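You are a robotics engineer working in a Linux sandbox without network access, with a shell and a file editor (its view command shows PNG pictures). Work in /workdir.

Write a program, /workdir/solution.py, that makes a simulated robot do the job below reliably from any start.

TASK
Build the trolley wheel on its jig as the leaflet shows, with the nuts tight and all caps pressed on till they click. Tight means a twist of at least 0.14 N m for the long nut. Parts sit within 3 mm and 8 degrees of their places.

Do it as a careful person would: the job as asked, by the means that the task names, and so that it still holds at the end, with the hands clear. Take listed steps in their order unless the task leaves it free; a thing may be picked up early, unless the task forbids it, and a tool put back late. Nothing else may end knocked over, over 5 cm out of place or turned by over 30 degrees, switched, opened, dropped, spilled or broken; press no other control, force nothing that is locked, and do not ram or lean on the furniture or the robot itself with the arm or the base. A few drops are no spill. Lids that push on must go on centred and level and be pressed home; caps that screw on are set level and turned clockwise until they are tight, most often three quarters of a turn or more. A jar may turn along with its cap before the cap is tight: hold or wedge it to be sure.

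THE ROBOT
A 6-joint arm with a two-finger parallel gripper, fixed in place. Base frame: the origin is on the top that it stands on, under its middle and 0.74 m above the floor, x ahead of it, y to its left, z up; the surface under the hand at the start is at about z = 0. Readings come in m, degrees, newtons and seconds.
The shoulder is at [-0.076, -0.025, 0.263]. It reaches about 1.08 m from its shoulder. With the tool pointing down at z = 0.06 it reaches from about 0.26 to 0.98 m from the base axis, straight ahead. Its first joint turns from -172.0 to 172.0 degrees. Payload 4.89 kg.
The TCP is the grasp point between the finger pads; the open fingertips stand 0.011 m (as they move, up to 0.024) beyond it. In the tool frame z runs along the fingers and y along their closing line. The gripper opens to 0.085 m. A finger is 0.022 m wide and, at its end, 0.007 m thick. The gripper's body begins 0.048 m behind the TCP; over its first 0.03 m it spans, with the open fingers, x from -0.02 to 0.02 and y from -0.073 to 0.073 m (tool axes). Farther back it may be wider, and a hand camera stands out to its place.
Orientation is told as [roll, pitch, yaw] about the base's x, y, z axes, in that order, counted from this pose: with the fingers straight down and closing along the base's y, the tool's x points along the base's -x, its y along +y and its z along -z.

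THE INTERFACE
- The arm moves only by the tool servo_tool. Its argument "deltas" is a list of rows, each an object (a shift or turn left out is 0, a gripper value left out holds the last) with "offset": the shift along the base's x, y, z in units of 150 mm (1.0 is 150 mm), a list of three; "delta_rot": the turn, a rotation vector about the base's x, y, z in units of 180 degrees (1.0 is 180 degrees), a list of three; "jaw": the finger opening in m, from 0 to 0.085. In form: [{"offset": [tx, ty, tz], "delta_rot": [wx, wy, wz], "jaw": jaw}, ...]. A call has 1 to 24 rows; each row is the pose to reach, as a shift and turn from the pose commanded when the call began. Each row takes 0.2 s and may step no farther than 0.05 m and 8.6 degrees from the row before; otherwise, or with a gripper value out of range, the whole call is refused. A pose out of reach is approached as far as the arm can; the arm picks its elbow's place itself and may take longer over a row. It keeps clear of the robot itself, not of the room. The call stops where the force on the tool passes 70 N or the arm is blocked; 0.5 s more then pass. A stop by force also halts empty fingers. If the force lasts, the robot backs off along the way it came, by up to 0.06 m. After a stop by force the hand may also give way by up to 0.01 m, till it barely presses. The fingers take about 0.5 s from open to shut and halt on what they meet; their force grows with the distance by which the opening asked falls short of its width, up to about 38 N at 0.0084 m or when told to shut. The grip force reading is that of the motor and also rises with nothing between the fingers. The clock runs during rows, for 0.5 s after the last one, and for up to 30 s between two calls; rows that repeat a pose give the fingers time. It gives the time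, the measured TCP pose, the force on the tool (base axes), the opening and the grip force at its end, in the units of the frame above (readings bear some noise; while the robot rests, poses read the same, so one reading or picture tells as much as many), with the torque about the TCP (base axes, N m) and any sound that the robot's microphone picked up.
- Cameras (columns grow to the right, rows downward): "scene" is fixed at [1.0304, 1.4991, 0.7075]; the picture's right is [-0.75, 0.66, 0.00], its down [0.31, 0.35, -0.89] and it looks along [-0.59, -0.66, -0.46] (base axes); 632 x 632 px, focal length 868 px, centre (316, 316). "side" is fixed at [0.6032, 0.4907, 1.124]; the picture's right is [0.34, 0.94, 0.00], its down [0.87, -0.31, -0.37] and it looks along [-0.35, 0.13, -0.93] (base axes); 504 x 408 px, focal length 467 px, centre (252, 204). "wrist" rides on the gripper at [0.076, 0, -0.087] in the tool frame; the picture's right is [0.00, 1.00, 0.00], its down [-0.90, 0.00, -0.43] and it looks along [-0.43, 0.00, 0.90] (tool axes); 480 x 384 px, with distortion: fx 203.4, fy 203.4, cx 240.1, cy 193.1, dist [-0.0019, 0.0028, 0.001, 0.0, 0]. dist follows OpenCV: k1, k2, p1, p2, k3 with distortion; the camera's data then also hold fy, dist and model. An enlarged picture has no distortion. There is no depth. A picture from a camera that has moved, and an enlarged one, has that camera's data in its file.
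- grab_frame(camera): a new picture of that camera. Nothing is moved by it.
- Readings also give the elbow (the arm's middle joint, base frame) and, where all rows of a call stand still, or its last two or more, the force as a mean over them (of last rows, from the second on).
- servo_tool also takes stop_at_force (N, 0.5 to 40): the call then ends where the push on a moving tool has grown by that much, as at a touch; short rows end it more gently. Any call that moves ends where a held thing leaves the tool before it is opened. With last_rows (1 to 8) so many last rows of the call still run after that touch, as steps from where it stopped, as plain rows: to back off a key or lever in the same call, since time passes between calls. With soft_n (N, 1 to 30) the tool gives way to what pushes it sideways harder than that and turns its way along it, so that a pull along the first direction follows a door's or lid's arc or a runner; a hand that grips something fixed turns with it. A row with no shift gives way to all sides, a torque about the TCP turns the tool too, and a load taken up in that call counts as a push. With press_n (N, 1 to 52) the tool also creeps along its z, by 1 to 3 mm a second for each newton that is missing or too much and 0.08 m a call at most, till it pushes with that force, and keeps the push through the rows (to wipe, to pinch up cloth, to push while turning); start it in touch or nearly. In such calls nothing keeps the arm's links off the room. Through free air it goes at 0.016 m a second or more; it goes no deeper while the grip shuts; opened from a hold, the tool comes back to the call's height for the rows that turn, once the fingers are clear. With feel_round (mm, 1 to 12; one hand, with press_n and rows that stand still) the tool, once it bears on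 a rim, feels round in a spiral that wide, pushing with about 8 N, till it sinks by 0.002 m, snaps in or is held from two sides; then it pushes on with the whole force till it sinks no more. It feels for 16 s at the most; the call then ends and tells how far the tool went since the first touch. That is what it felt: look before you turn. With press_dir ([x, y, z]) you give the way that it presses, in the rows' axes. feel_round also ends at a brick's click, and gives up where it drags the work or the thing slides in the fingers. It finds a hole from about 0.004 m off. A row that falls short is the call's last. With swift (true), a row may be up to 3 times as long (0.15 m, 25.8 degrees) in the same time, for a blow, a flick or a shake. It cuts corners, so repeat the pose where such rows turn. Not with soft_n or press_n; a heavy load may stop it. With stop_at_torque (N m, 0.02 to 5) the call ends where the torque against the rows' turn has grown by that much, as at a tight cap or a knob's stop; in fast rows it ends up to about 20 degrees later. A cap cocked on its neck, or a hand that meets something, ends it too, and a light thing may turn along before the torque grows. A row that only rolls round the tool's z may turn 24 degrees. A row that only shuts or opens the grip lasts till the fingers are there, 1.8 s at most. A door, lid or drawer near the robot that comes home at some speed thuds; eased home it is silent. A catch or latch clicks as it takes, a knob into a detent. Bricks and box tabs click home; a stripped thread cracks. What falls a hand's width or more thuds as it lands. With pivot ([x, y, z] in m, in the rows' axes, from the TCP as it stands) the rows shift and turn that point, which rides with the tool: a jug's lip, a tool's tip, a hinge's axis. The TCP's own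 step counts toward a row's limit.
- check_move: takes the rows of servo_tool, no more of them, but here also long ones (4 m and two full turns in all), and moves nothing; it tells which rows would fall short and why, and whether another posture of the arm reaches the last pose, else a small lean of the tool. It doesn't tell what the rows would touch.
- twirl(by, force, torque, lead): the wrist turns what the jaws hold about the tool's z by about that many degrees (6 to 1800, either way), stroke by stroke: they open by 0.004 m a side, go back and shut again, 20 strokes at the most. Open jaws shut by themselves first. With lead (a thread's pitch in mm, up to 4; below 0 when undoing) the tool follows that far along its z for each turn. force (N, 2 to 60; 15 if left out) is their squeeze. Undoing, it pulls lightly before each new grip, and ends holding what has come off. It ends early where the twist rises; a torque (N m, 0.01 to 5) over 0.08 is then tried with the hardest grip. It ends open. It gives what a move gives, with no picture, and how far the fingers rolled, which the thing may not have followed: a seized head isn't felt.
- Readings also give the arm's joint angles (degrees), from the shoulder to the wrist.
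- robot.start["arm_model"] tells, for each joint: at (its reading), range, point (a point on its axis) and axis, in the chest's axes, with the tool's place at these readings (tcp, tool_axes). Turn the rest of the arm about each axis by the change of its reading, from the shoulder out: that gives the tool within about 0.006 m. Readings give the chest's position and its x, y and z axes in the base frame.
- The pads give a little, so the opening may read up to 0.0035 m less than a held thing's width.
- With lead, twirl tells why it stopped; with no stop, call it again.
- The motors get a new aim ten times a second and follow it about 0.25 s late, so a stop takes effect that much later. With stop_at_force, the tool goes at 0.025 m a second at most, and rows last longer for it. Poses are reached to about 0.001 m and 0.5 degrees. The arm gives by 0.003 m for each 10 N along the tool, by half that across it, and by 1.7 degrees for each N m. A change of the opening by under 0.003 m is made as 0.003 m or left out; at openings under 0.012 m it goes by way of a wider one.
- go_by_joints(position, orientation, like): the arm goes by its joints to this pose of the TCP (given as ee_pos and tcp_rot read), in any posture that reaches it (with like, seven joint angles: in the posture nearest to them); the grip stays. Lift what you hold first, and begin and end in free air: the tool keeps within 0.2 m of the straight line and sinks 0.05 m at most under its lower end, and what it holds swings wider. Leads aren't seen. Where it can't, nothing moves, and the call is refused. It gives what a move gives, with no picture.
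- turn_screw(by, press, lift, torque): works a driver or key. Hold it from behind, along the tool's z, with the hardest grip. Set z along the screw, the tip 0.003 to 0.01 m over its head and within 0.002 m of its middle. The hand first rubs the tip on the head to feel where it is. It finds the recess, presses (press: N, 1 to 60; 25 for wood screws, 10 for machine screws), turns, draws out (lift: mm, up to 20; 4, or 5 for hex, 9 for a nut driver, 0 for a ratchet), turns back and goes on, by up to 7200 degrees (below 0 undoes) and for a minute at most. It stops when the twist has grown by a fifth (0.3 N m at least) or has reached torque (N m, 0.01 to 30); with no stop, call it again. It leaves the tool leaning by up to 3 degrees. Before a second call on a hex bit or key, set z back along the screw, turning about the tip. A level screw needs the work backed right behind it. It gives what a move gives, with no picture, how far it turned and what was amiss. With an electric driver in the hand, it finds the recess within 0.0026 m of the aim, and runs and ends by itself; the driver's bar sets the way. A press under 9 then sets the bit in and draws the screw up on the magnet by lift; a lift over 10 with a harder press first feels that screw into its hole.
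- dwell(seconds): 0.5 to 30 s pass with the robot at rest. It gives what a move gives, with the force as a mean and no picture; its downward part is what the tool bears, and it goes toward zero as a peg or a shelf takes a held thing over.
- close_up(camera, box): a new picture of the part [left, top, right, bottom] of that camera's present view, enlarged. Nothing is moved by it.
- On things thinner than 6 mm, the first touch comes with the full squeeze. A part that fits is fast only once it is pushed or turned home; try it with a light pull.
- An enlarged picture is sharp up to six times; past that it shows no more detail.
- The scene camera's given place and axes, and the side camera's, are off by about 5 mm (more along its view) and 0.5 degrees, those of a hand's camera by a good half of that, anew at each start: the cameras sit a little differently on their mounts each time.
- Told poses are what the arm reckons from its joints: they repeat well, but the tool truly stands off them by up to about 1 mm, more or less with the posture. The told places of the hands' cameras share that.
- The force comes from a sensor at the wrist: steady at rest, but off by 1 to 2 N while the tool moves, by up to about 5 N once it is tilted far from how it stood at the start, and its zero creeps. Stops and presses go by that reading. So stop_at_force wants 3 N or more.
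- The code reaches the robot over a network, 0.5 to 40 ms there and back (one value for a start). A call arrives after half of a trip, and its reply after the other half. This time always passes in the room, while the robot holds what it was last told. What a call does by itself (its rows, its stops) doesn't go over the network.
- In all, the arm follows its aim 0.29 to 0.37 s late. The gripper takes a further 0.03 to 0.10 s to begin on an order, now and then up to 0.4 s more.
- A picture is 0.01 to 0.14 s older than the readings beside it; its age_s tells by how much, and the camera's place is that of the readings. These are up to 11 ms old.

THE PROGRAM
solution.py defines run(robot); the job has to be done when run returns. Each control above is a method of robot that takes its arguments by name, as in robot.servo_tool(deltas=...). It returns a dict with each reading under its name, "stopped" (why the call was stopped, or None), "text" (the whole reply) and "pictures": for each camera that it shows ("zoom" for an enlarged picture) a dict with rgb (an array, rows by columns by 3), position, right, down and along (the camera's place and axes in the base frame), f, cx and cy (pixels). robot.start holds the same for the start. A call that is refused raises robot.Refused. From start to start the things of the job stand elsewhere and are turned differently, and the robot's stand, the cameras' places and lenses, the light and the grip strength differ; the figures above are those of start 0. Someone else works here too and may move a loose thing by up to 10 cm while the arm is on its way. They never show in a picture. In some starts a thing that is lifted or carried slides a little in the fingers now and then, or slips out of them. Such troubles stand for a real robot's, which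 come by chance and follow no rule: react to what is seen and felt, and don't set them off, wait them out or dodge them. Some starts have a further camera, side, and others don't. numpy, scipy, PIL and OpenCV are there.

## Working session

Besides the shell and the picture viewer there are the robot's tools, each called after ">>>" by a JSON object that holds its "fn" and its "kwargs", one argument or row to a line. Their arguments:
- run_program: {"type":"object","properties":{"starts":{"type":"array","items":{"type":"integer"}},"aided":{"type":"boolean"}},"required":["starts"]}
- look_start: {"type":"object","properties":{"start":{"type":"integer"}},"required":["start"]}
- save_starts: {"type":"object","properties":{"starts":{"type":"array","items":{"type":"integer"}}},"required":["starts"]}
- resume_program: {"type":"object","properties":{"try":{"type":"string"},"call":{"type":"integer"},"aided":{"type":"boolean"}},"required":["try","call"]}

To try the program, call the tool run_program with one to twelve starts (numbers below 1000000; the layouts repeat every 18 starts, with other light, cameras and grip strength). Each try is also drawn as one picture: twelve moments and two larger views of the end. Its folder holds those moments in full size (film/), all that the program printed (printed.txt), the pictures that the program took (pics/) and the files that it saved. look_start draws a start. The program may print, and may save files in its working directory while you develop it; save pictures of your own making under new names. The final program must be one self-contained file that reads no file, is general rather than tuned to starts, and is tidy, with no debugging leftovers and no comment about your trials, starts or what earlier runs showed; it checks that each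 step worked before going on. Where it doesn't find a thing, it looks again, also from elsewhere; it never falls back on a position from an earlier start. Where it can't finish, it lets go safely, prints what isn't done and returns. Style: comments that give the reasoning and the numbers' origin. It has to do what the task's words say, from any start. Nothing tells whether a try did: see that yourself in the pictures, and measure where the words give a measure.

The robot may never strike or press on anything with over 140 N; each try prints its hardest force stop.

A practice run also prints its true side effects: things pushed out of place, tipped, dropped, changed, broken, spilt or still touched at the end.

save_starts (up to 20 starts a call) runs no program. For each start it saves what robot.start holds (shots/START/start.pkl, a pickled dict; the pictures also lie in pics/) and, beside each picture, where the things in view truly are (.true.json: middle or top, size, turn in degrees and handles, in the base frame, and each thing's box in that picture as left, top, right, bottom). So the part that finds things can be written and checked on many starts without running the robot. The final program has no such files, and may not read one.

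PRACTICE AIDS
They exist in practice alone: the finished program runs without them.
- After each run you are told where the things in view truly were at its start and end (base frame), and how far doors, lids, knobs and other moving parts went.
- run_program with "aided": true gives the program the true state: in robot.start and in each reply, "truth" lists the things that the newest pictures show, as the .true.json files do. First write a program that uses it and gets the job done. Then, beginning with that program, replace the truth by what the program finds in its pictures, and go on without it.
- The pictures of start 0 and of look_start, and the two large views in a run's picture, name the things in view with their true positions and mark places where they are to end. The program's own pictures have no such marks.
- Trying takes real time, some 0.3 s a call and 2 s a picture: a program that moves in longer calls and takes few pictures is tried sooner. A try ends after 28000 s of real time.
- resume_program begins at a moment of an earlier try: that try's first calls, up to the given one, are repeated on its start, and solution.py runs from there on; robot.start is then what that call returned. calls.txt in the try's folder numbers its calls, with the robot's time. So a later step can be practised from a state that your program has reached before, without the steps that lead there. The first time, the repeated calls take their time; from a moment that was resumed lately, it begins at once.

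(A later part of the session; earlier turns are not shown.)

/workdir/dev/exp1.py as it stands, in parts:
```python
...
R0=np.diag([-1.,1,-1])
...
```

>>> {"fn": "run_program", "kwargs": {
  "starts": [7],
  "aided": true
}}

```text
start 7: the program ran to its end; ended at 18 s after 19 calls; force stops 0; side effects: none; picture: runs/004_start7/film.png
truly, at the start (base frame, m): studded hub middle [0.097, 0.606, 0.031], turned 168.0 degrees; sealed bearing middle [0.082, 0.458, 0.004], turned 37.0 degrees; sealed bearing middle [0.347, 0.583, 0.004], turned -163.0 degrees; spacer tube middle [0.395, 0.354, 0.009], turned 157.0 degrees; rim half middle [0.128, 0.915, 0.009], turned 101.0 degrees; rim half middle [0.336, 0.933, 0.009], turned 116.0 degrees; solid tyre middle [0.119, 0.233, 0.025], turned 91.0 degrees; flat washer middle [0.367, 0.653, 0.019], turned 90.0 degrees; flat washer middle [0.319, 0.653, 0.019], turned 90.0 degrees; flat washer middle [0.271, 0.653, 0.019], turned 90.0 degrees; flat washer middle [0.223, 0.653, 0.019], turned 90.0 degrees; long nut middle [0.339, 0.786, 0.009], turned -83.0 degrees; stud cap middle [0.147, 0.717, 0.009], turned -82.0 degrees; long nut middle [0.317, 0.349, 0.009], turned -19.0 degrees; stud cap middle [0.276, 0.577, 0.009], turned -153.0 degrees; long nut middle [0.345, 0.453, 0.009], turned -91.0 degrees
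truly, at the end (base frame, m): studded hub middle [0.097, 0.606, 0.031], turned 168.0 degrees; sealed bearing middle [0.082, 0.458, 0.004], turned 37.0 degrees; sealed bearing middle [0.347, 0.583, 0.004], turned -163.0 degrees; spacer tube middle [0.395, 0.354, 0.009], turned 157.0 degrees; rim half middle [0.128, 0.915, 0.009], turned 101.0 degrees; rim half middle [0.336, 0.933, 0.009], turned 116.0 degrees; solid tyre middle [0.119, 0.233, 0.025], turned 91.0 degrees; flat washer middle [0.367, 0.653, 0.019], turned 90.0 degrees; flat washer middle [0.319, 0.653, 0.019], turned 90.0 degrees; flat washer middle [0.271, 0.653, 0.019], turned 90.0 degrees; flat washer middle [0.223, 0.653, 0.019], turned 90.0 degrees; long nut middle [0.339, 0.786, 0.009], turned -83.0 degrees; stud cap middle [0.147, 0.717, 0.009], turned -82.0 degrees; long nut middle [0.317, 0.349, 0.009], turned -19.0 degrees; stud cap middle [0.276, 0.577, 0.009], turned -153.0 degrees; long nut middle [0.345, 0.453, 0.009], turned -91.0 degrees
0.14, -0.07, 0.0]
grip_width: 0.0
finger_force: 29.1
joint angles: [59.0, 40.3, 0.0, 88.5, 128.9, 89.9, -30.8]
elbow: [0.195, 0.239, 0.5871]
chest position: [-0.0002, -0.0001, 0.263]
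chest axes: [[1.0, 0.0, 0.0], [0.0, 1.0, 0.0], [0.0, 0.0, 1.0]]
[{"name": "studded hub", "centre": [0.097, 0.606, 0.031], "size": [0.112, 0.112, 0.061], "yaw": 168.0, "tilt": 0, "foot_top_z": [0.0, 0.061]}, {"name": "sealed bearing", "centre": [0.082, 0.458, 0.004], "size": [0.028, 0.028, 0.008], "yaw": 37.0, "tilt": 0, "foot_top_z": [0.0, 0.008]}, {"name": "sealed bearing", "centre": [0.347, 0.583, 0.004], "size": [0.028, 0.028, 0.008], "yaw": -163.0, "tilt": 0, "foot_top_z": [0.0, 0.008]}, {"name": "spacer tube", "centre": [0.395, 0.354, 0.009], "size": [0.019, 0.019, 0.018], "yaw": 157.0, "tilt": 0, "foot_top_z": [0.0, 0.018]}, {"name": "rim half", "centre": [0.128, 0.915, 0.009], "size": [0.15, 0.15, 0.018], "yaw": 101.0, "tilt": 180, "foot_top_z": [0.0, 0.018]}, {"name": "rim half", "centre": [0.336, 0.933, 0.009], "size": [0.15, 0.15, 0.018], "yaw": 116.0, "tilt": 0, "foot_top_z": [0.0, 0.018]}, {"name": "solid tyre", "centre": [0.119, 0.233, 0.025], "size": [0.222, 0.222, 0.05], "yaw": 91.0, "tilt": 0, "foot_top_z": [0.0, 0.05]}, {"name": "flat washer", "centre": [0.367, 0.653, 0.019], "size": [0.022, 0.022, 0.003], "yaw": 90.0, "tilt": 0, "foot_top_z": [0.017, 0.02]}, {"name": "flat washer", "centre": [0.319, 0.653, 0.019], "size": [0.022, 0.022, 0.003], "yaw": 90.0, "tilt": 0, "foot_top_z": [0.017, 0.02]}, {"name": "flat washer", "centre": [0.271, 0.653, 0.019], "size": [0.022, 0.022, 0.003], "yaw": 90.0, "tilt": 0, "foot_top_z": [0.017, 0.02]}, {"name": "flat washer", "centre": [0.223, 0.653, 0.019], "size": [0.022, 0.022, 0.003], "yaw": 90.0, "tilt": 0, "foot_top_z": [0.017, 0.02]}, {"name": "long nut", "centre": [0.339, 0.786, 0.009], "size": [0.017, 0.02, 0.024], "yaw": -83.0, "tilt": 90, "foot_top_z": [0.0, 0.017]}, {"name": "stud cap", "centre": [0.147, 0.717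, 0.009], "size": [0.017, 0.017, 0.017], "yaw": -82.0, "tilt": 0, "foot_top_z": [0.0, 0.017]}, {"name": "long nut", "centre": [0.317, 0.349, 0.009], "size": [0.017, 0.02, 0.024], "yaw": -19.0, "tilt": 90, "foot_top_z": [0.0, 0.017]}, {"name": "stud cap", "centre": [0.276, 0.577, 0.009], "size": [0.017, 0.017, 0.017], "yaw": -153.0, "tilt": 0, "foot_top_z": [0.0, 0.017]}, {"name": "long nut", "centre": [0.345, 0.453, 0.009], "size": [0.017, 0.02, 0.024], "yaw": -91.0, "tilt": 90, "foot_top_z": [0.0, 0.017]}]
```

```bash
cd /workdir; cut -c1-330 runs/004_start7/printed.txt | head -60; ls runs/004_start7 runs/004_start7/pics | tr '\n' ' '; cat runs/004_start7/calls.txt | cut -c1-150
cat > dev/mont.py <<'EOF'
import sys
from PIL import Image
def mont(fs,out,cols=3,scale=1.0):
    ims=[Image.open(f).convert('RGB') if isinstance(f,str) else Image.fromarray(f) for f in fs]
    ims=[i.resize((int(i.size[0]*scale),int(i.size[1]*scale)),Image.LANCZOS) for i in ims]
    w=max(i.size[0] for i in ims); h=max(i.size[1] for i in ims)
    W=Image.new('RGB',(w*min(cols,len(ims)),h*((len(ims)+cols-1)//cols)))
    for k,i in enumerate(ims): W.paste(i,((k%cols)*w,(k//cols)*h))
    W.save(out)
if __name__=='__main__':
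    mont(sys.argv[4:],sys.argv[1],int(sys.argv[2]),float(sys.argv[3]))
EOF
python3 dev/mont.py tmp/a.png 4 1 $(ls runs/004_start7/pics/*.png | grep -v 000_)
```

```text
mv [0.  0.2 0.1] [-0.   0.2  0.1] None [] 1.29 [59.3, 2.6, 0.0, 99.9, 102.5, 89.9, 59.3]
clock: 2.3
ee_pos: [0.2, 0.5002, 0.3601]
tcp_rot: [0.0, 0.2, 0.1]
wrist_force: [0.2, 0.7, -0.2]
moment: [-0.12, 0.03, 0.02]
grip_width: 0.0851
finger_force: 0.0
joint angles: [59.3, 2.6, 0.0, 99.9, 102.5, 89.9, 59.3]
elbow: [0.0639, 0.0198, 0.688]
joints allow a turn about the tool's z of: [110.0, -230.0]
chest position: [-0.0002, -0.0001, 0.263]
chest axes: [[1.0, -0.0001, 0.0], [0.0001, 1.0, 0.0], [0.0, 0.0, 1.0]]
mv [ 0.  -0.1 -0.1] [0.  0.1 0. ] None [] 0.69 [59.4, 8.1, 0.0, 111.2, 119.3, 90.0, 59.3]
pic 0.44 ['stopped', 'text', 'taken', 'truth', 'pictures'] 16
pic 0.31 ['stopped', 'text', '2.00 times; it has an f, cx and cy of its own', 'truth', 'pictures'] 16
mv [-0.1 -0.1  0.1] [-0.   0.1  0.2] None [] 1.65 [59.4, 8.1, 0.0, 111.2, 119.3, 89.9, -30.8]
pic 0.52 ['stopped', 'text', 'taken', 'truth', 'pictures'] 16
pic 0.29 ['stopped', 'text', '2.00 times; it has an f, cx and cy of its own', 'truth', 'pictures'] 16
mv [-0.3 -0.1 -0.1] [-0.1 -0.   0.1] None [] 1.59 [59.4, 8.1, 0.0, 111.2, 119.2, 90.1, -120.7]
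pic 0.4 ['stopped', 'text', 'taken', 'truth', 'pictures'] 16
pic 0.3 ['stopped', 'text', '2.00 times; it has an f, cx and cy of its own', 'truth', 'pictures'] 16
mv [ 0.1 -0.3 -0.2] [ 0.  -0.2  0.2] None [] 1.67 [69.4, 39.6, 0.0, 64.9, 104.7, 90.2, -20.9]
pic 0.51 ['stopped', 'text', 'taken', 'truth', 'pictures'] 16
mv [0.3 0.2 0.2] [ 0.2 -0.  -0.1] None [] 0.9 [59.0, 40.3, 0.0, 88.5, 128.9, 89.8, -30.8]
pic 0.38 ['stopped', 'text', 'taken', 'truth', 'pictures'] 16
pic 0.27 ['stopped', 'text', '2.00 times; it has an f, cx and cy of its own', 'truth', 'pictures'] 16
mv [0.3 0.3 0. ] [ 0.2 -0.  -0.2] None [] 0.89 [59.0, 40.3, 0.0, 88.5, 128.9, 89.9, -30.8]
pic 0.37 ['stopped', 'text', 'taken', 'truth', 'pictures'] 16
pic 0.29 ['stopped', 'text', '4.00 times; it has an f, cx and cy of its own', 'truth', 'pictures'] 16
clock: 16.2
ee_pos: [0.2953, 0.6533, 0.1]
tcp_rot: [0.0, -0.2, 89.8]
wrist_force: [-0.6, 0.8, -0.1]
mean force: [-0.48, 0.8, -0.25]
moment: [-0.11, -0.07, 0.0]
grip_width: 0.0
finger_force: 29.1
joint angles: [59.0, 40.3, 0.0, 88.5, 128.9, 89.9, -30.8]
elbow: [0.195, 0.239, 0.5871]
joints allow a turn about the tool's z of: [200.0, -140.0]
chest position: [-0.0002, -0.0001, 0.263]
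chest axes: [[1.0, 0.0, 0.0], [0.0, 1.0, 0.0], [0.0, 0.0, 1.0]]
clock: 17.7
ee_pos: [0.2953, 0.6533, 0.1]
tcp_rot: [0.0, -0.2, 89.8]
wrist_force: [-0.6, 1.0, -0.3]
mean force: [-0.47, 0.84, -0.19]
moment: [-0.14, -0.07, 0.0]
grip_width: 0.0
finger_force: 29.1
joint angles: [59.0, 40.3, 0.0, 88.5, 128.9, 89.9, -30.8]
elbow: [0.195, 0.239, 0.5871]
chest position: [-0.0002, -0.0001, 0.263]
chest axes: [[1.0, 0.0, 0.0], [0.0, 1.0, 0.0], [0.0, 0.0, 1.0]]
[{"name": "studded hub", "centre": [0.097, 0.606, 0.031], "size": [0.112, 0.112, 0.061], "yaw": 168.0, "tilt": 0, "foot_top_z": [0.0, 0.061]}, {"name": "sealed bearing", "centre": [0.082, 0.458, 0.004], "size": [0.028, 0.028, 0.008], "yaw": 37.0, "tilt": 0, "foot_top_z": [0.0, 0.008]}, {"name": "sealed bearing", "centre": [0.347
runs/004_start7: calls.txt film film.png log.pkl pics printed.txt solution.py  runs/004_start7/pics: 000_scene.json 000_scene.png 000_side.json 000_side.png 000_wrist.json 000_wrist.png 003_wrist.json 003_wrist.png 004_zoom.json 004_zoom.png 007_wrist.json 007_wrist.png 008_zoom.json 008_zoom.png 010_wrist.json 010_wrist.png 011_zoom.json 011_zoom.png 014_wrist.json 014_wrist.png 016_wrist.json 016_wrist.png 017_zoom.json 017_zoom.png 019_wrist.json 019_wrist.png 020_zoom.json 020_zoom.png 1 2.3 s servo_tool
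2 3.6 s servo_tool
3 3.6 s grab_frame
4 3.6 s close_up
5 6.7 s servo_tool
6 6.8 s grab_frame
7 6.8 s close_up
8 9.9 s servo_tool
9 9.9 s grab_frame
10 9.9 s close_up
11 13.0 s servo_tool
12 13.0 s grab_frame
13 14.7 s servo_tool
14 14.7 s grab_frame
15 14.7 s close_up
16 16.2 s servo_tool
17 16.2 s grab_frame
18 16.2 s close_up
19 17.7 s dwell
```

View /workdir/tmp/a.png

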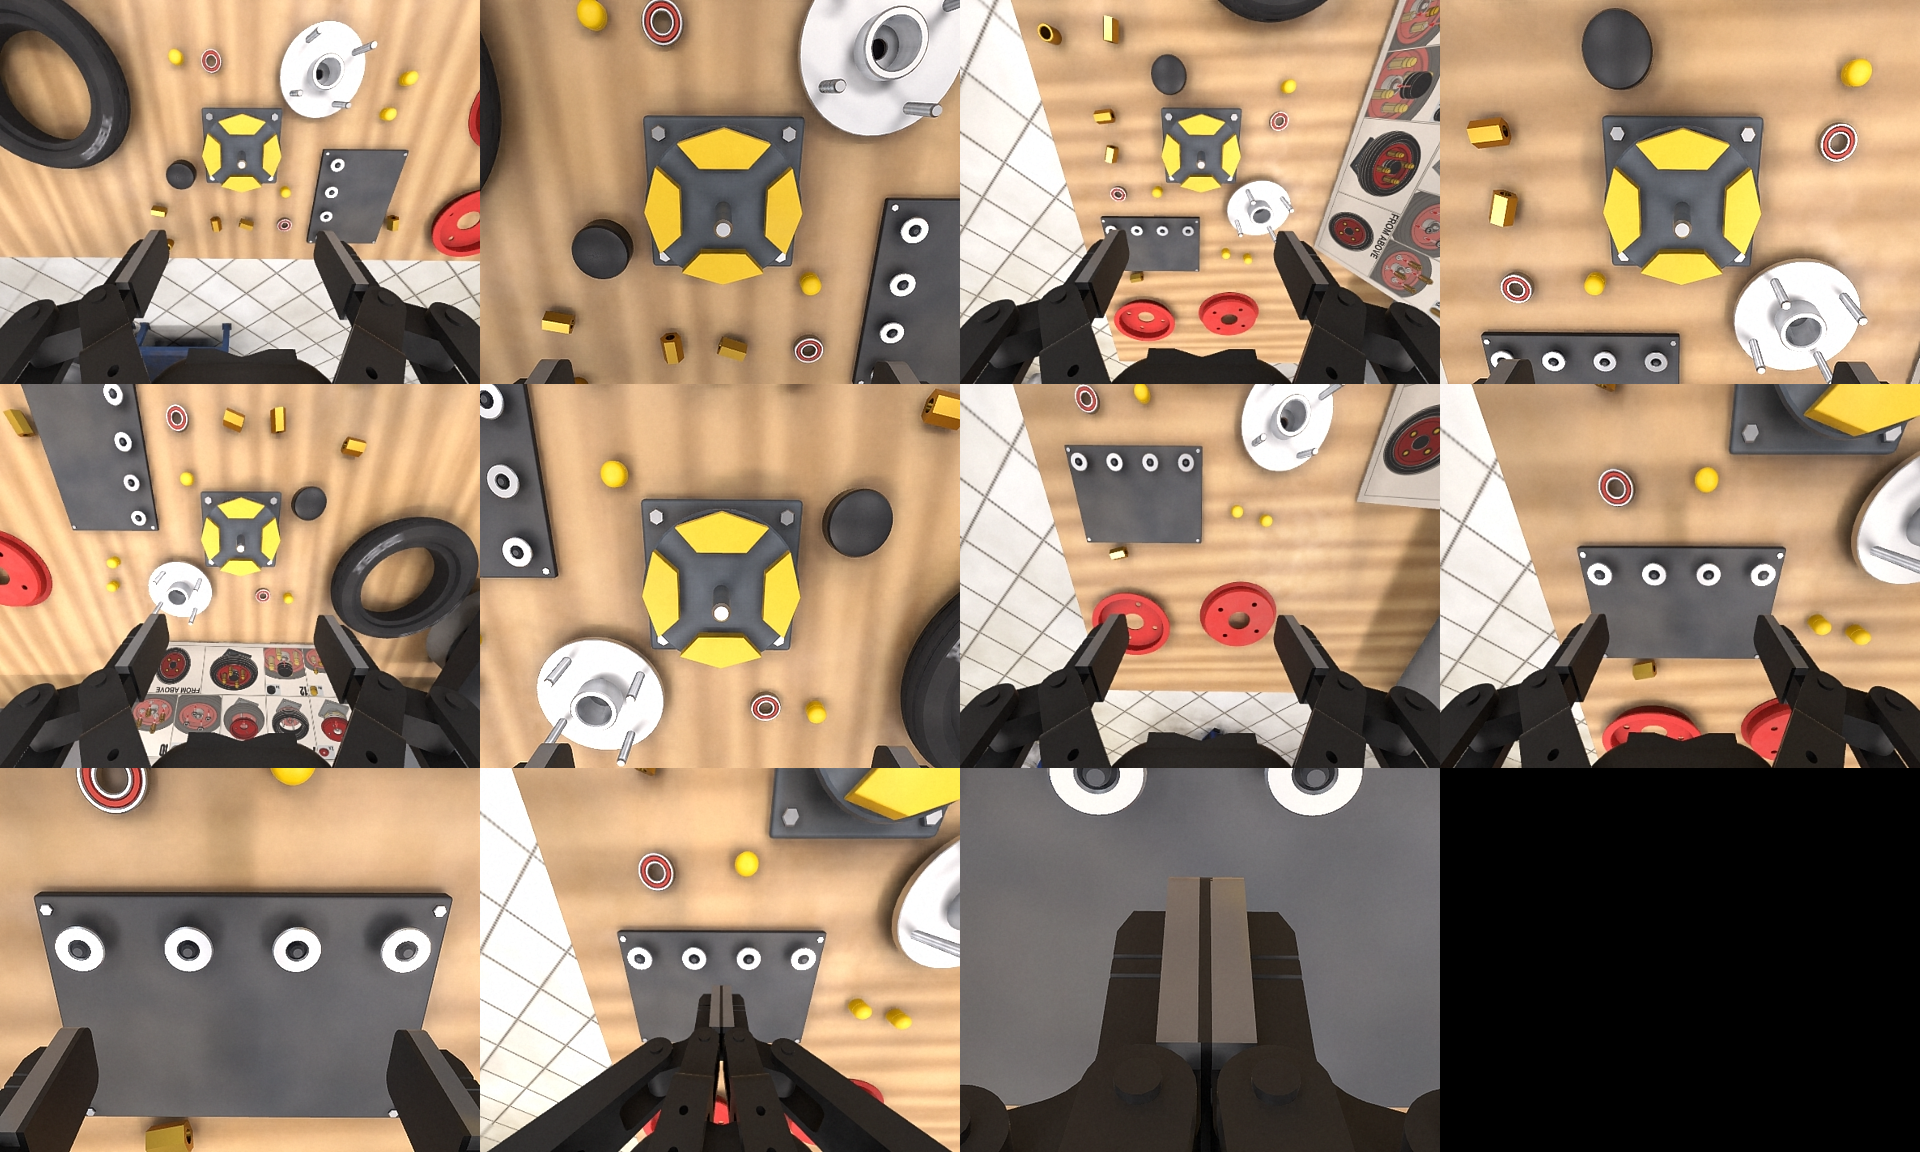

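```bash
cd /workdir; cat > dev/base0.py <<'EOF'
import numpy as np, json, pickle, time, cv2
from scipy.spatial.transform import Rotation as Rot
DOWN=np.diag([-1.,1,-1])
def rz(d): return Rot.from_euler('z',d,degrees=True).as_matrix()
def ori(yaw,pitch=0): return rz(yaw)@Rot.from_euler('y',pitch,degrees=True).as_matrix()@DOWN
class A:
    def __init__(s,robot):
        s.r=robot; s.take(robot.start); s.cp=s.p.copy(); s.cR=s.R.copy(); s.log=[]
        w=robot.start['pictures'].get('wrist') or robot.grab_frame(camera='wrist')['pictures']['wrist']
        s.cam_p=s.R.T@(w['position']-s.p); s.cam_R=s.R.T@np.array([w['right'],w['down'],w['along']]).T
        s.f,s.cx,s.cy=w['f'],w['cx'],w['cy']
    def take(s,r):
        s.last=r; s.p=np.array(r['ee_pos']); s.R=Rot.from_euler('xyz',r['tcp_rot'],degrees=True).as_matrix()@DOWN
    def move(s,p,R=None,jaw=None,step=0.045,hold=0,**k):
        p=np.array(p,float); R=s.cR if R is None else R
        while True:
            d=p-s.cp; w=Rot.from_matrix(R@s.cR.T).as_rotvec()
            n=int(max(1,np.ceil(np.linalg.norm(d)/step),np.ceil(np.degrees(np.linalg.norm(w))/8)))
            m=min(n,24-hold)
            rows=[dict(offset=list(d*(min(i,m)/n)/0.15),delta_rot=list(w*(min(i,m)/n)/np.pi)) for i in range(1,m+1+hold)]
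            if jaw is not None:
                for r in rows: r['jaw']=jaw
            r=s.r.servo_tool(deltas=rows,**k); s.take(r)
            s.cp=s.cp+d*m/n; s.cR=Rot.from_rotvec(w*m/n).as_matrix()@s.cR
            if r['stopped']:
                print('stopped',r['stopped'],s.p,r['wrist_force']); s.cp=s.p.copy(); return r
            if m==n: return r
    def look(s,P,half,tag=''):
        c=s.cam_R.T@(s.R.T@(np.array(P)-s.p)-s.cam_p)
        u,v=s.cx+s.f*c[0]/c[2],s.cy+s.f*c[1]/c[2]; h=max(32,s.f*half/c[2]); h=min(h,192)
        u=np.clip(u,h*1.25,480-h*1.25); v=np.clip(v,h,384-h)
        r=s.r.close_up(camera='wrist',box=[float(u-h*1.25),float(v-h),float(u+h*1.25),float(v+h)])
        s.log.append(dict(tag=tag,pic=r['pictures']['zoom'],p=s.p.copy(),R=s.R.copy(),P=P,w=s.last['grip_width']))
    def save(s): pickle.dump(s.log,open('log.pkl','wb'))
EOF
cat > dev/exp2.py <<'EOF'
def run(robot):
    a=A(robot)
    print(a.cam_p,a.cam_R)
    a.move([0.2,0.5,0.34],ori(0))
    def views(tag,P,half,zs,yaws=(0,90,180),back=(0.0,)):
        P=np.array(P)
        a.move([P[0],P[1],0.2])
        for y in yaws:
            for z in zs:
                for b in back:
                    a.move(np.array([P[0],P[1],z])+rz(y)@[b,0,0],ori(y)); a.look(P,half,tag)
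        a.move([P[0],P[1],0.2],ori(90))
    views('jig',[0.2,0.5,0.05],0.065,[0.13,0.22],back=(0,0.07))
    views('rack',[0.295,0.653,0.02],0.08,[0.1,0.2],back=(0,))
    views('washer',[0.319,0.653,0.02],0.015,[0.06],back=(0,0.076))
    views('hub',[0.097,0.606,0.03],0.065,[0.11],yaws=(90,135,180),back=(0,0.076))
    views('bearing',[0.347,0.583,0.004],0.02,[0.05],back=(0,0.076))
    views('spacer',[0.395,0.354,0.009],0.02,[0.05],back=(0,0.076))
    views('nut',[0.317,0.349,0.009],0.02,[0.05],back=(0,0.076))
    views('cap',[0.147,0.717,0.009],0.02,[0.05],yaws=(90,180),back=(0,0.076))
    views('hubcap',[0.24,0.385,0.01],0.04,[0.07],yaws=(0,90),back=(0,0.076))
    views('tyre',[0.119,0.233,0.025],0.12,[0.18],yaws=(90,135,180),back=(0,0.076))
    views('dome',[0.128,0.915,0.009],0.08,[0.1],yaws=(45,90,180),back=(0,0.05))
    views('dish',[0.336,0.933,0.009],0.08,[0.1],yaws=(0,135,180),back=(0,0.03))
    a.save()
EOF
cat dev/base0.py dev/exp2.py > solution.py
```

```text
(no output)
```

>>> {"fn": "run_program", "kwargs": {
  "starts": [7]
}}

```text
start 7: the program ran to its end; ended at 195 s after 173 calls; force stops 0; side effects: none; picture: runs/005_start7/film.png
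truly, at the start (base frame, m): studded hub middle [0.097, 0.606, 0.031], turned 168.0 degrees; sealed bearing middle [0.082, 0.458, 0.004], turned 37.0 degrees; sealed bearing middle [0.347, 0.583, 0.004], turned -163.0 degrees; spacer tube middle [0.395, 0.354, 0.009], turned 157.0 degrees; rim half middle [0.128, 0.915, 0.009], turned 101.0 degrees; rim half middle [0.336, 0.933, 0.009], turned 116.0 degrees; solid tyre middle [0.119, 0.233, 0.025], turned 91.0 degrees; flat washer middle [0.367, 0.653, 0.019], turned 90.0 degrees; flat washer middle [0.319, 0.653, 0.019], turned 90.0 degrees; flat washer middle [0.271, 0.653, 0.019], turned 90.0 degrees; flat washer middle [0.223, 0.653, 0.019], turned 90.0 degrees; long nut middle [0.339, 0.786, 0.009], turned -83.0 degrees; stud cap middle [0.147, 0.717, 0.009], turned -82.0 degrees; long nut middle [0.317, 0.349, 0.009], turned -19.0 degrees; stud cap middle [0.276, 0.577, 0.009], turned -153.0 degrees; long nut middle [0.345, 0.453, 0.009], turned -91.0 degrees
truly, at the end (base frame, m): studded hub middle [0.097, 0.606, 0.031], turned 168.0 degrees; sealed bearing middle [0.082, 0.458, 0.004], turned 37.0 degrees; sealed bearing middle [0.347, 0.583, 0.004], turned -163.0 degrees; spacer tube middle [0.395, 0.354, 0.009], turned 157.0 degrees; rim half middle [0.128, 0.915, 0.009], turned 101.0 degrees; rim half middle [0.336, 0.933, 0.009], turned 116.0 degrees; solid tyre middle [0.119, 0.233, 0.025], turned 91.0 degrees; flat washer middle [0.367, 0.653, 0.019], turned 90.0 degrees; flat washer middle [0.319, 0.653, 0.019], turned 90.0 degrees; flat washer middle [0.271, 0.653, 0.019], turned 90.0 degrees; flat washer middle [0.223, 0.653, 0.019], turned 90.0 degrees; long nut middle [0.339, 0.786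, 0.009], turned -83.0 degrees; stud cap middle [0.147, 0.717, 0.009], turned -82.0 degrees; long nut middle [0.317, 0.349, 0.009], turned -19.0 degrees; stud cap middle [0.276, 0.577, 0.009], turned -153.0 degrees; long nut middle [0.345, 0.453, 0.009], turned -91.0 degrees
[ 0.07665295 -0.0005     -0.08756635] [[-3.98254062e-04 -9.02349006e-01 -4.31075552e-01]
 [ 1.00000000e+00 -8.00000000e-04  8.00000000e-04]
 [-1.00069661e-03 -4.31075552e-01  9.02349006e-01]]
```

```bash
cd /workdir; python3 -c "
import pickle,sys
sys.path.insert(0,'dev')
from mont import mont
L=pickle.load(open('runs/005_start7/log.pkl','rb'))
from collections import defaultdict
d=defaultdict(list)
for i,l in enumerate(L): d[l['tag']].append(i)
print(dict(d))
pick=[d['jig'][0],d['jig'][1],d['hub'][0],d['hub'][1],d['washer'][0],d['washer'][1],d['bearing'][0],d['bearing'][1],d['spacer'][0],d['spacer'][1],d['nut'][0],d['nut'][3],d['cap'][0],d['cap'][1],d['hubcap'][0],d['tyre'][1],d['dome'][0],d['dome'][3],d['dish'][0],d['dish'][3]]
mont([L[i]['pic']['rgb'] for i in pick],'tmp/a.png',4)
"
```

```text
{'jig': [0, 1, 2, 3, 4, 5, 6, 7, 8, 9, 10, 11], 'rack': [12, 13, 14, 15, 16, 17], 'washer': [18, 19, 20, 21, 22, 23], 'hub': [24, 25, 26, 27, 28, 29], 'bearing': [30, 31, 32, 33, 34, 35], 'spacer': [36, 37, 38, 39, 40, 41], 'nut': [42, 43, 44, 45, 46, 47], 'cap': [48, 49, 50, 51], 'hubcap': [52, 53, 54, 55], 'tyre': [56, 57, 58, 59, 60, 61], 'dome': [62, 63, 64, 65, 66, 67], 'dish': [68, 69, 70, 71, 72, 73]}
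```

View /workdir/tmp/a.png

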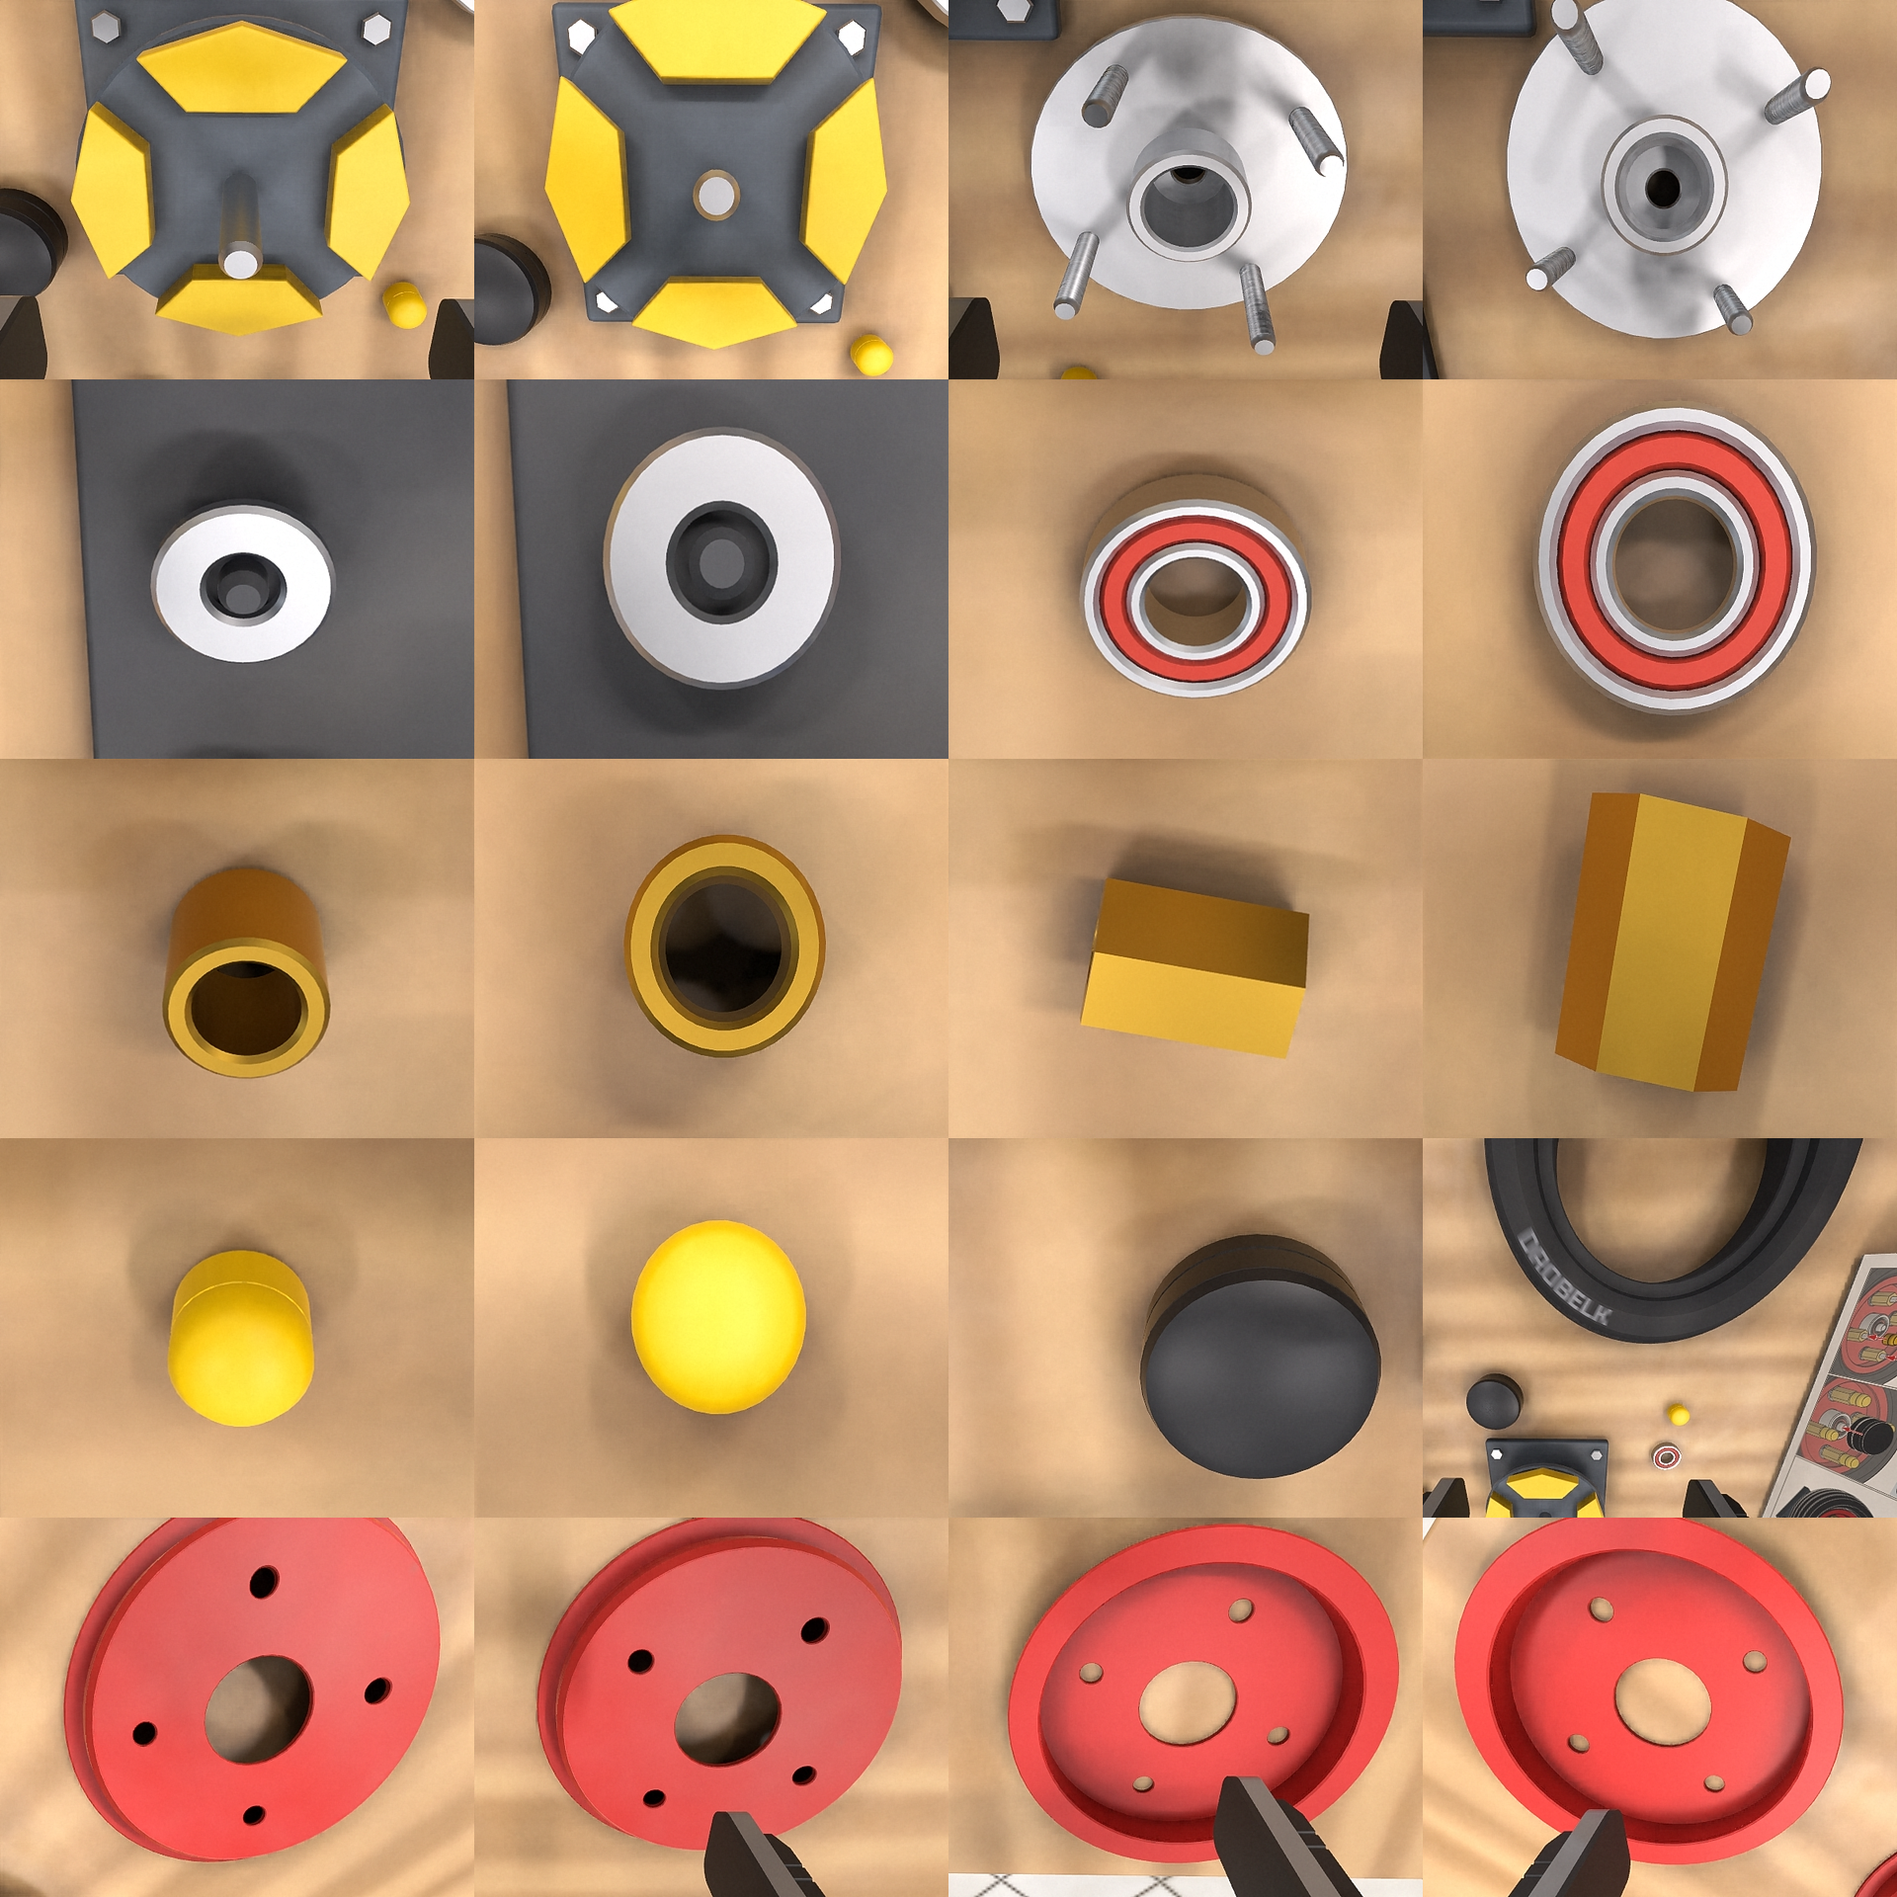

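```bash
cd /workdir; cat > dev/meas0.py <<'EOF'
import numpy as np, pickle, cv2, sys
from scipy.spatial.transform import Rotation as Rot
from scipy.optimize import least_squares
from scipy.ndimage import map_coordinates
L=pickle.load(open('runs/005_start7/log.pkl','rb'))
class V:
    def __init__(s,pic):
        s.rgb=pic['rgb']; s.R0=Rot.from_matrix(np.array([pic['right'],pic['down'],pic['along']]).T).as_matrix(); s.p0=np.array(pic['position']); s.f=pic['f']; s.c=np.array([pic['cx'],pic['cy']]); s.set(np.zeros(6)); s.g={}
    def set(s,m): s.R=s.R0@Rot.from_rotvec(m[:3]).as_matrix(); s.p=s.p0+s.R0@m[3:6]
    def proj(s,P):
        c=(P-s.p)@s.R; return s.c+s.f*c[...,:2]/c[...,2:]-0.5
    def grad(s,sig):
        if sig not in s.g:
            im=cv2.GaussianBlur(s.rgb.astype(np.float32),(0,0),sig)
            s.g[sig]=(cv2.Sobel(im,-1,1,0)/8*sig,cv2.Sobel(im,-1,0,1)/8*sig)
        return s.g[sig]
    def across(s,uv,n,sig=1.0):
        gx,gy=s.grad(sig); sh=uv.shape[:-1]; m=uv.reshape(-1,sh[-1],2).astype(np.float32)
        a=cv2.remap(gx,m,None,cv2.INTER_LINEAR).reshape(*sh,3); b=cv2.remap(gy,m,None,cv2.INTER_LINEAR).reshape(*sh,3)
        return np.linalg.norm(a*n[...,0:1]+b*n[...,1:2],axis=-1)
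    def normals(s,P,T):
        uv=s.proj(P); t=s.proj(P+T*1e-4)-uv; t/=np.linalg.norm(t,axis=-1,keepdims=True); return uv,np.stack([-t[...,1],t[...,0]],-1)
    def find(s,P,T,rng,sig=1.0):
        uv,n=s.normals(P,T); k=np.arange(-rng,rng+.01,0.5)
        g=s.across(uv[:,None]+k[None,:,None]*n[:,None],n[:,None],sig)
        i=np.clip(g.argmax(1),1,len(k)-2); r=np.arange(len(i)); a,b,c=g[r,i-1],g[r,i],g[r,i+1]
        d=k[i]+0.5*np.clip(0.5*(a-c)/np.minimum(a-2*b+c,-1e-6),-1,1)
        ok=(b>2)&(b>=a)&(b>=c)
        return uv+d[:,None]*n,n,ok
def circ(c,r,n=60):
    a=np.arange(n)*2*np.pi/n
    return np.array(c)+r*np.stack([np.cos(a),np.sin(a),0*a],1),np.stack([-np.sin(a),np.cos(a),0*a],1)
def shift(v,P,T,rng=40):
    uv,n=v.normals(P,T); k=np.arange(-rng,rng+1,1.); d=np.stack(np.meshgrid(k,k),-1).reshape(-1,1,2)
    g=v.across(uv+d,n[None],1.5); sc=g.mean(1); return d[sc.argmax(),0]
if __name__=='__main__':
    for l in L[62:]: print(l['tag'],l['p'],np.round(Rot.from_matrix(l['R']@np.diag([-1,1,-1])).as_euler('xyz',degrees=True),1))
    # bootstrap on the washers' top faces
    xs=[0.367,0.319,0.271,0.223]
    obs=[]
    for i in range(12,24):
        v=V(L[i]['pic'])
        for j in (range(4) if i<18 else [1]):
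            P,T=[np.concatenate(q) for q in zip(circ([xs[j],0.653,0.02],0.0103),circ([xs[j],0.653,0.02],0.005))]
            d=shift(v,P,T,25 if i<18 else 50); c0=v.c.copy(); v.c=c0+d
            e,n,ok=v.find(P,T,2 if i<18 else 4); v.c=c0; obs.append((v,j,e,n,ok))
    def model(x,j): 
        c=[x[6+2*j],x[7+2*j],0.02]; return [np.concatenate(q) for q in zip(circ(c,x[14]),circ(c,x[15]))]
    def res(x):
        out=[]
        for v,j,e,n,ok in obs:
            v.set(x[:6]); out.append((((v.proj(model(x,j)[0])-e)*n).sum(1))[ok]*np.linalg.norm(v.p-[x[6+2*j],x[7+2*j],0.02])/v.f*1000)
        return np.concatenate(out)
    x=np.r_[np.zeros(6),np.array([[a,0.653] for a in xs]).ravel(),0.0103,0.005]
    for it in range(3):
        r=least_squares(res,x,loss='soft_l1',f_scale=0.1,x_scale=1e-3); x=r.x
        print(np.degrees(x[:3]).round(3),(x[3:]*1000).round(2),np.median(abs(r.fun)))
        res(x); obs=[(v,j,*v.find(*model(x,j),2)) for v,j,*_ in obs]
    np.save('tmp/mount7.npy',x[:6])
EOF
python3 dev/meas0.py
```

```text
dome [0.2224 0.8933 0.1001] [ 0.1 -0.2 45.1]
dome [0.236  0.9073 0.0996] [ 0.1 -0.3 45.1]
dome [0.201  0.8715 0.0993] [ 0.1 -0.4 89.9]
dome [0.2007 0.9144 0.0993] [ 0.1 -0.5 89.8]
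dome [0.201  0.8645 0.0999] [   0.    -0.7 -180. ]
dome [0.151  0.8645 0.0994] [   0.    -0.6 -179.9]
dish [0.3177 0.873  0.0992] [-0.2 -0.6  0.1]
dish [0.3473 0.8726 0.0989] [-0.2 -0.6  0.2]
dish [0.3174 0.8729 0.099 ] [ -0.2  -0.7 135. ]
dish [0.2967 0.8939 0.0991] [ -0.2  -0.6 134.9]
dish [0.3179 0.8736 0.0989] [   0.    -0.7 -179.8]
dish [0.2872 0.8733 0.0988] [ 1.000e-01 -6.000e-01 -1.799e+02]
[-0.156 -0.161 -0.281] [-8.0000e-02 -2.1300e+00  4.8300e+00  3.6725e+02  6.5328e+02  3.1917e+02
  6.5340e+02  2.7110e+02  6.5351e+02  2.2301e+02  6.5363e+02  1.0450e+01
  5.0000e+00] 0.10753856271263826
[-0.151 -0.152 -0.325] [-9.0000e-02 -2.0700e+00  4.6800e+00  3.6729e+02  6.5334e+02  3.1918e+02
  6.5343e+02  2.7109e+02  6.5349e+02  2.2298e+02  6.5357e+02  1.0500e+01
  5.0100e+00] 0.10223041109147427
[-0.151 -0.149 -0.335] [-1.0000e-01 -2.0500e+00  4.6200e+00  3.6731e+02  6.5336e+02  3.1918e+02
  6.5344e+02  2.7109e+02  6.5349e+02  2.2297e+02  6.5356e+02  1.0510e+01
  5.0100e+00] 0.10316456203372316
```

```bash
cd /workdir; cat > dev/meas1.py <<'EOF'
from meas0 import *
from mont import mont
m=np.load('tmp/mount7.npy')
def rzmap(tag,c,rmax,z0,z1,step):
    vs=[V(l['pic']) for l in L if l['tag']==tag]
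    for v in vs: v.set(m)
    rs=np.arange(step,rmax,step); zs=np.arange(z1,z0,-step); a=np.arange(72)*2*np.pi/72
    def M(c,rs,zs):
        out=np.zeros((len(zs),len(rs)))
        for v in vs:
            for i,z in enumerate(zs):
                P=np.stack([c[0]+rs[:,None]*np.cos(a),c[1]+rs[:,None]*np.sin(a),z+0*rs[:,None]*a],-1); T=np.stack([-np.sin(a),np.cos(a),0*a],-1)[None]
                uv,n=v.normals(P,T); g=v.across(uv,n,1.0); out[i]+=(g/(g+6)).mean(1)
        return out/len(vs)
    from scipy.optimize import minimize
    o=M(c,rs[::2],zs[::4]); zb=zs[::4][np.argmax((o**4).sum(1))]
    best=max(((M([c[0]+dx,c[1]+dy],rs[::2],[zb])**4).sum(),dx,dy) for dx in np.arange(-1.5,1.6,.25)*1e-3 for dy in np.arange(-1.5,1.6,.25)*1e-3)
    c=[c[0]+best[1],c[1]+best[2]]
    o=M(c,rs,zs)
    from scipy.ndimage import maximum_filter
    pk=np.argwhere((o==maximum_filter(o,(15,5)))&(o>0.17))
    print(tag,np.round(c,4),sorted([(round(float(rs[j]*1e3),1),round(float(zs[i]*1e3),1),round(float(o[i,j]),2)) for i,j in pk],key=lambda t:-t[2])[:14])
    return c
rzmap('washer',[0.319,0.653],0.013,0.012,0.025,0.0001)
rzmap('bearing',[0.347,0.583],0.016,-0.002,0.012,0.0001)
rzmap('spacer',[0.395,0.354],0.012,-0.002,0.022,0.0001)
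rzmap('cap',[0.147,0.717],0.012,-0.002,0.022,0.0001)
rzmap('hub',[0.097,0.606],0.06,0.0,0.05,0.0002)
rzmap('jig',[0.2,0.5],0.012,0.03,0.11,0.0002)
rzmap('dome',[0.128,0.915],0.08,-0.002,0.022,0.0002)
rzmap('dish',[0.336,0.933],0.08,-0.002,0.022,0.0002)
rzmap('tyre',[0.119,0.233],0.115,-0.002,0.055,0.0004)
EOF
PYTHONPATH=dev python3 dev/meas1.py
```

```text
Traceback (most recent call last):
  File "/workdir/dev/meas1.py", line 1, in <module>
    from meas0 import *
  File "/workdir/dev/meas0.py", line 1, in <module>
    import numpy as np, pickle, cv2, sys
ModuleNotFoundError: No module named 'cv2'
```

```bash
cd /workdir; echo $PYTHONPATH; time python3 dev/meas1.py
```

```text
washer [0.3192 0.6532] [(5.2, 20.5, 0.88), (10.3, 20.6, 0.85), (11.0, 19.6, 0.72), (4.5, 19.6, 0.7), (2.0, 22.6, 0.67), (5.2, 18.7, 0.66), (10.5, 18.6, 0.66), (5.0, 24.3, 0.57), (4.4, 21.8, 0.57), (5.5, 12.1, 0.55), (10.8, 21.7, 0.54), (2.1, 15.1, 0.54), (11.0, 12.1, 0.53), (3.0, 21.0, 0.5)]
bearing [0.347  0.5838] [(8.4, 7.6, 0.8), (11.6, 7.5, 0.8), (11.2, 8.6, 0.79), (8.8, 8.5, 0.77), (7.7, 8.7, 0.76), (13.4, 8.7, 0.75), (6.8, 8.7, 0.74), (12.3, 8.7, 0.72), (7.9, 6.8, 0.72), (11.6, 3.0, 0.69), (6.1, 7.9, 0.68), (8.5, 12.0, 0.67), (10.9, 12.0, 0.67), (6.8, 6.9, 0.67)]
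spacer [0.3955 0.3547] [(7.0, 18.3, 0.73), (8.9, 18.5, 0.7), (9.5, 17.6, 0.69), (6.3, 17.4, 0.64), (7.2, 15.7, 0.57), (6.8, 21.4, 0.55), (9.0, 16.6, 0.54), (7.3, 13.6, 0.53), (9.3, 13.1, 0.52), (9.9, 12.3, 0.52), (8.6, 21.3, 0.51), (9.8, 14.2, 0.51), (9.1, 15.2, 0.5), (10.7, 3.3, 0.5)]
cap [0.147 0.717] [(8.4, 13.8, 0.64), (8.7, 9.5, 0.58), (9.2, 2.7, 0.56), (7.0, 22.0, 0.3), (9.7, 11.5, 0.29), (5.3, 18.6, 0.28), (6.6, 5.5, 0.25), (5.9, 4.2, 0.25), (6.1, 12.4, 0.24), (10.7, 5.6, 0.24), (11.9, 8.3, 0.21), (5.0, 14.5, 0.2), (10.7, 10.3, 0.19), (11.0, 9.8, 0.19)]
hub [0.0968 0.6065] [(15.4, 40.8, 0.88), (18.8, 40.4, 0.87), (55.4, 18.2, 0.83), (6.2, 6.8, 0.78), (20.0, 39.8, 0.77), (16.2, 34.8, 0.72), (14.6, 49.0, 0.69), (20.4, 28.0, 0.69), (5.8, 15.4, 0.69), (14.4, 38.6, 0.68), (17.8, 48.0, 0.67), (19.8, 32.6, 0.67), (21.8, 25.8, 0.67), (21.0, 22.8, 0.67)]
jig [0.2    0.5002] [(4.4, 93.6, 0.87), (6.0, 91.0, 0.76), (5.6, 96.2, 0.63), (4.2, 104.6, 0.52), (6.2, 76.8, 0.52), (4.6, 80.0, 0.5), (6.0, 71.2, 0.5), (6.0, 65.2, 0.5), (6.2, 46.4, 0.45), (4.6, 74.2, 0.44), (0.2, 81.0, 0.42), (7.6, 50.8, 0.42), (4.2, 36.0, 0.32), (1.8, 84.2, 0.31)]
dome [0.1278 0.9155] [(20.6, 18.6, 0.82), (64.4, 18.8, 0.69), (67.0, 15.6, 0.57), (75.2, 3.2, 0.55), (70.6, 11.6, 0.47), (13.0, 2.4, 0.44), (14.0, 0.8, 0.43), (11.0, 5.6, 0.42), (0.2, 22.0, 0.4), (1.2, 20.2, 0.4), (0.2, 18.6, 0.39), (2.6, 18.6, 0.37), (4.8, 16.2, 0.35), (8.2, 10.6, 0.35)]
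dish [0.336  0.9332] [(20.0, 1.8, 0.85), (20.4, 3.8, 0.84), (63.0, 17.4, 0.77), (75.0, 18.2, 0.71), (62.2, 4.2, 0.53), (58.6, 2.8, 0.46), (60.4, 1.0, 0.46), (61.8, 8.8, 0.43), (55.8, 11.0, 0.42), (55.4, 7.8, 0.42), (62.4, -0.8, 0.42), (8.4, 20.4, 0.36), (74.4, 4.4, 0.35), (47.6, 21.2, 0.34)]
tyre [0.1182 0.2335] [(68.0, 10.6, 0.59), (68.4, 37.8, 0.57), (108.4, 36.6, 0.57), (102.4, 45.0, 0.54), (79.2, 43.8, 0.51), (77.2, 38.6, 0.47), (48.8, 13.4, 0.34), (48.0, 5.4, 0.34), (88.8, 49.0, 0.33), (62.8, 10.2, 0.33), (68.8, 48.6, 0.32), (50.0, 36.2, 0.32), (52.0, 33.4, 0.32), (47.6, 26.2, 0.32)]
real	0m25.074s
user	0m25.115s
sys	0m0.144s
```

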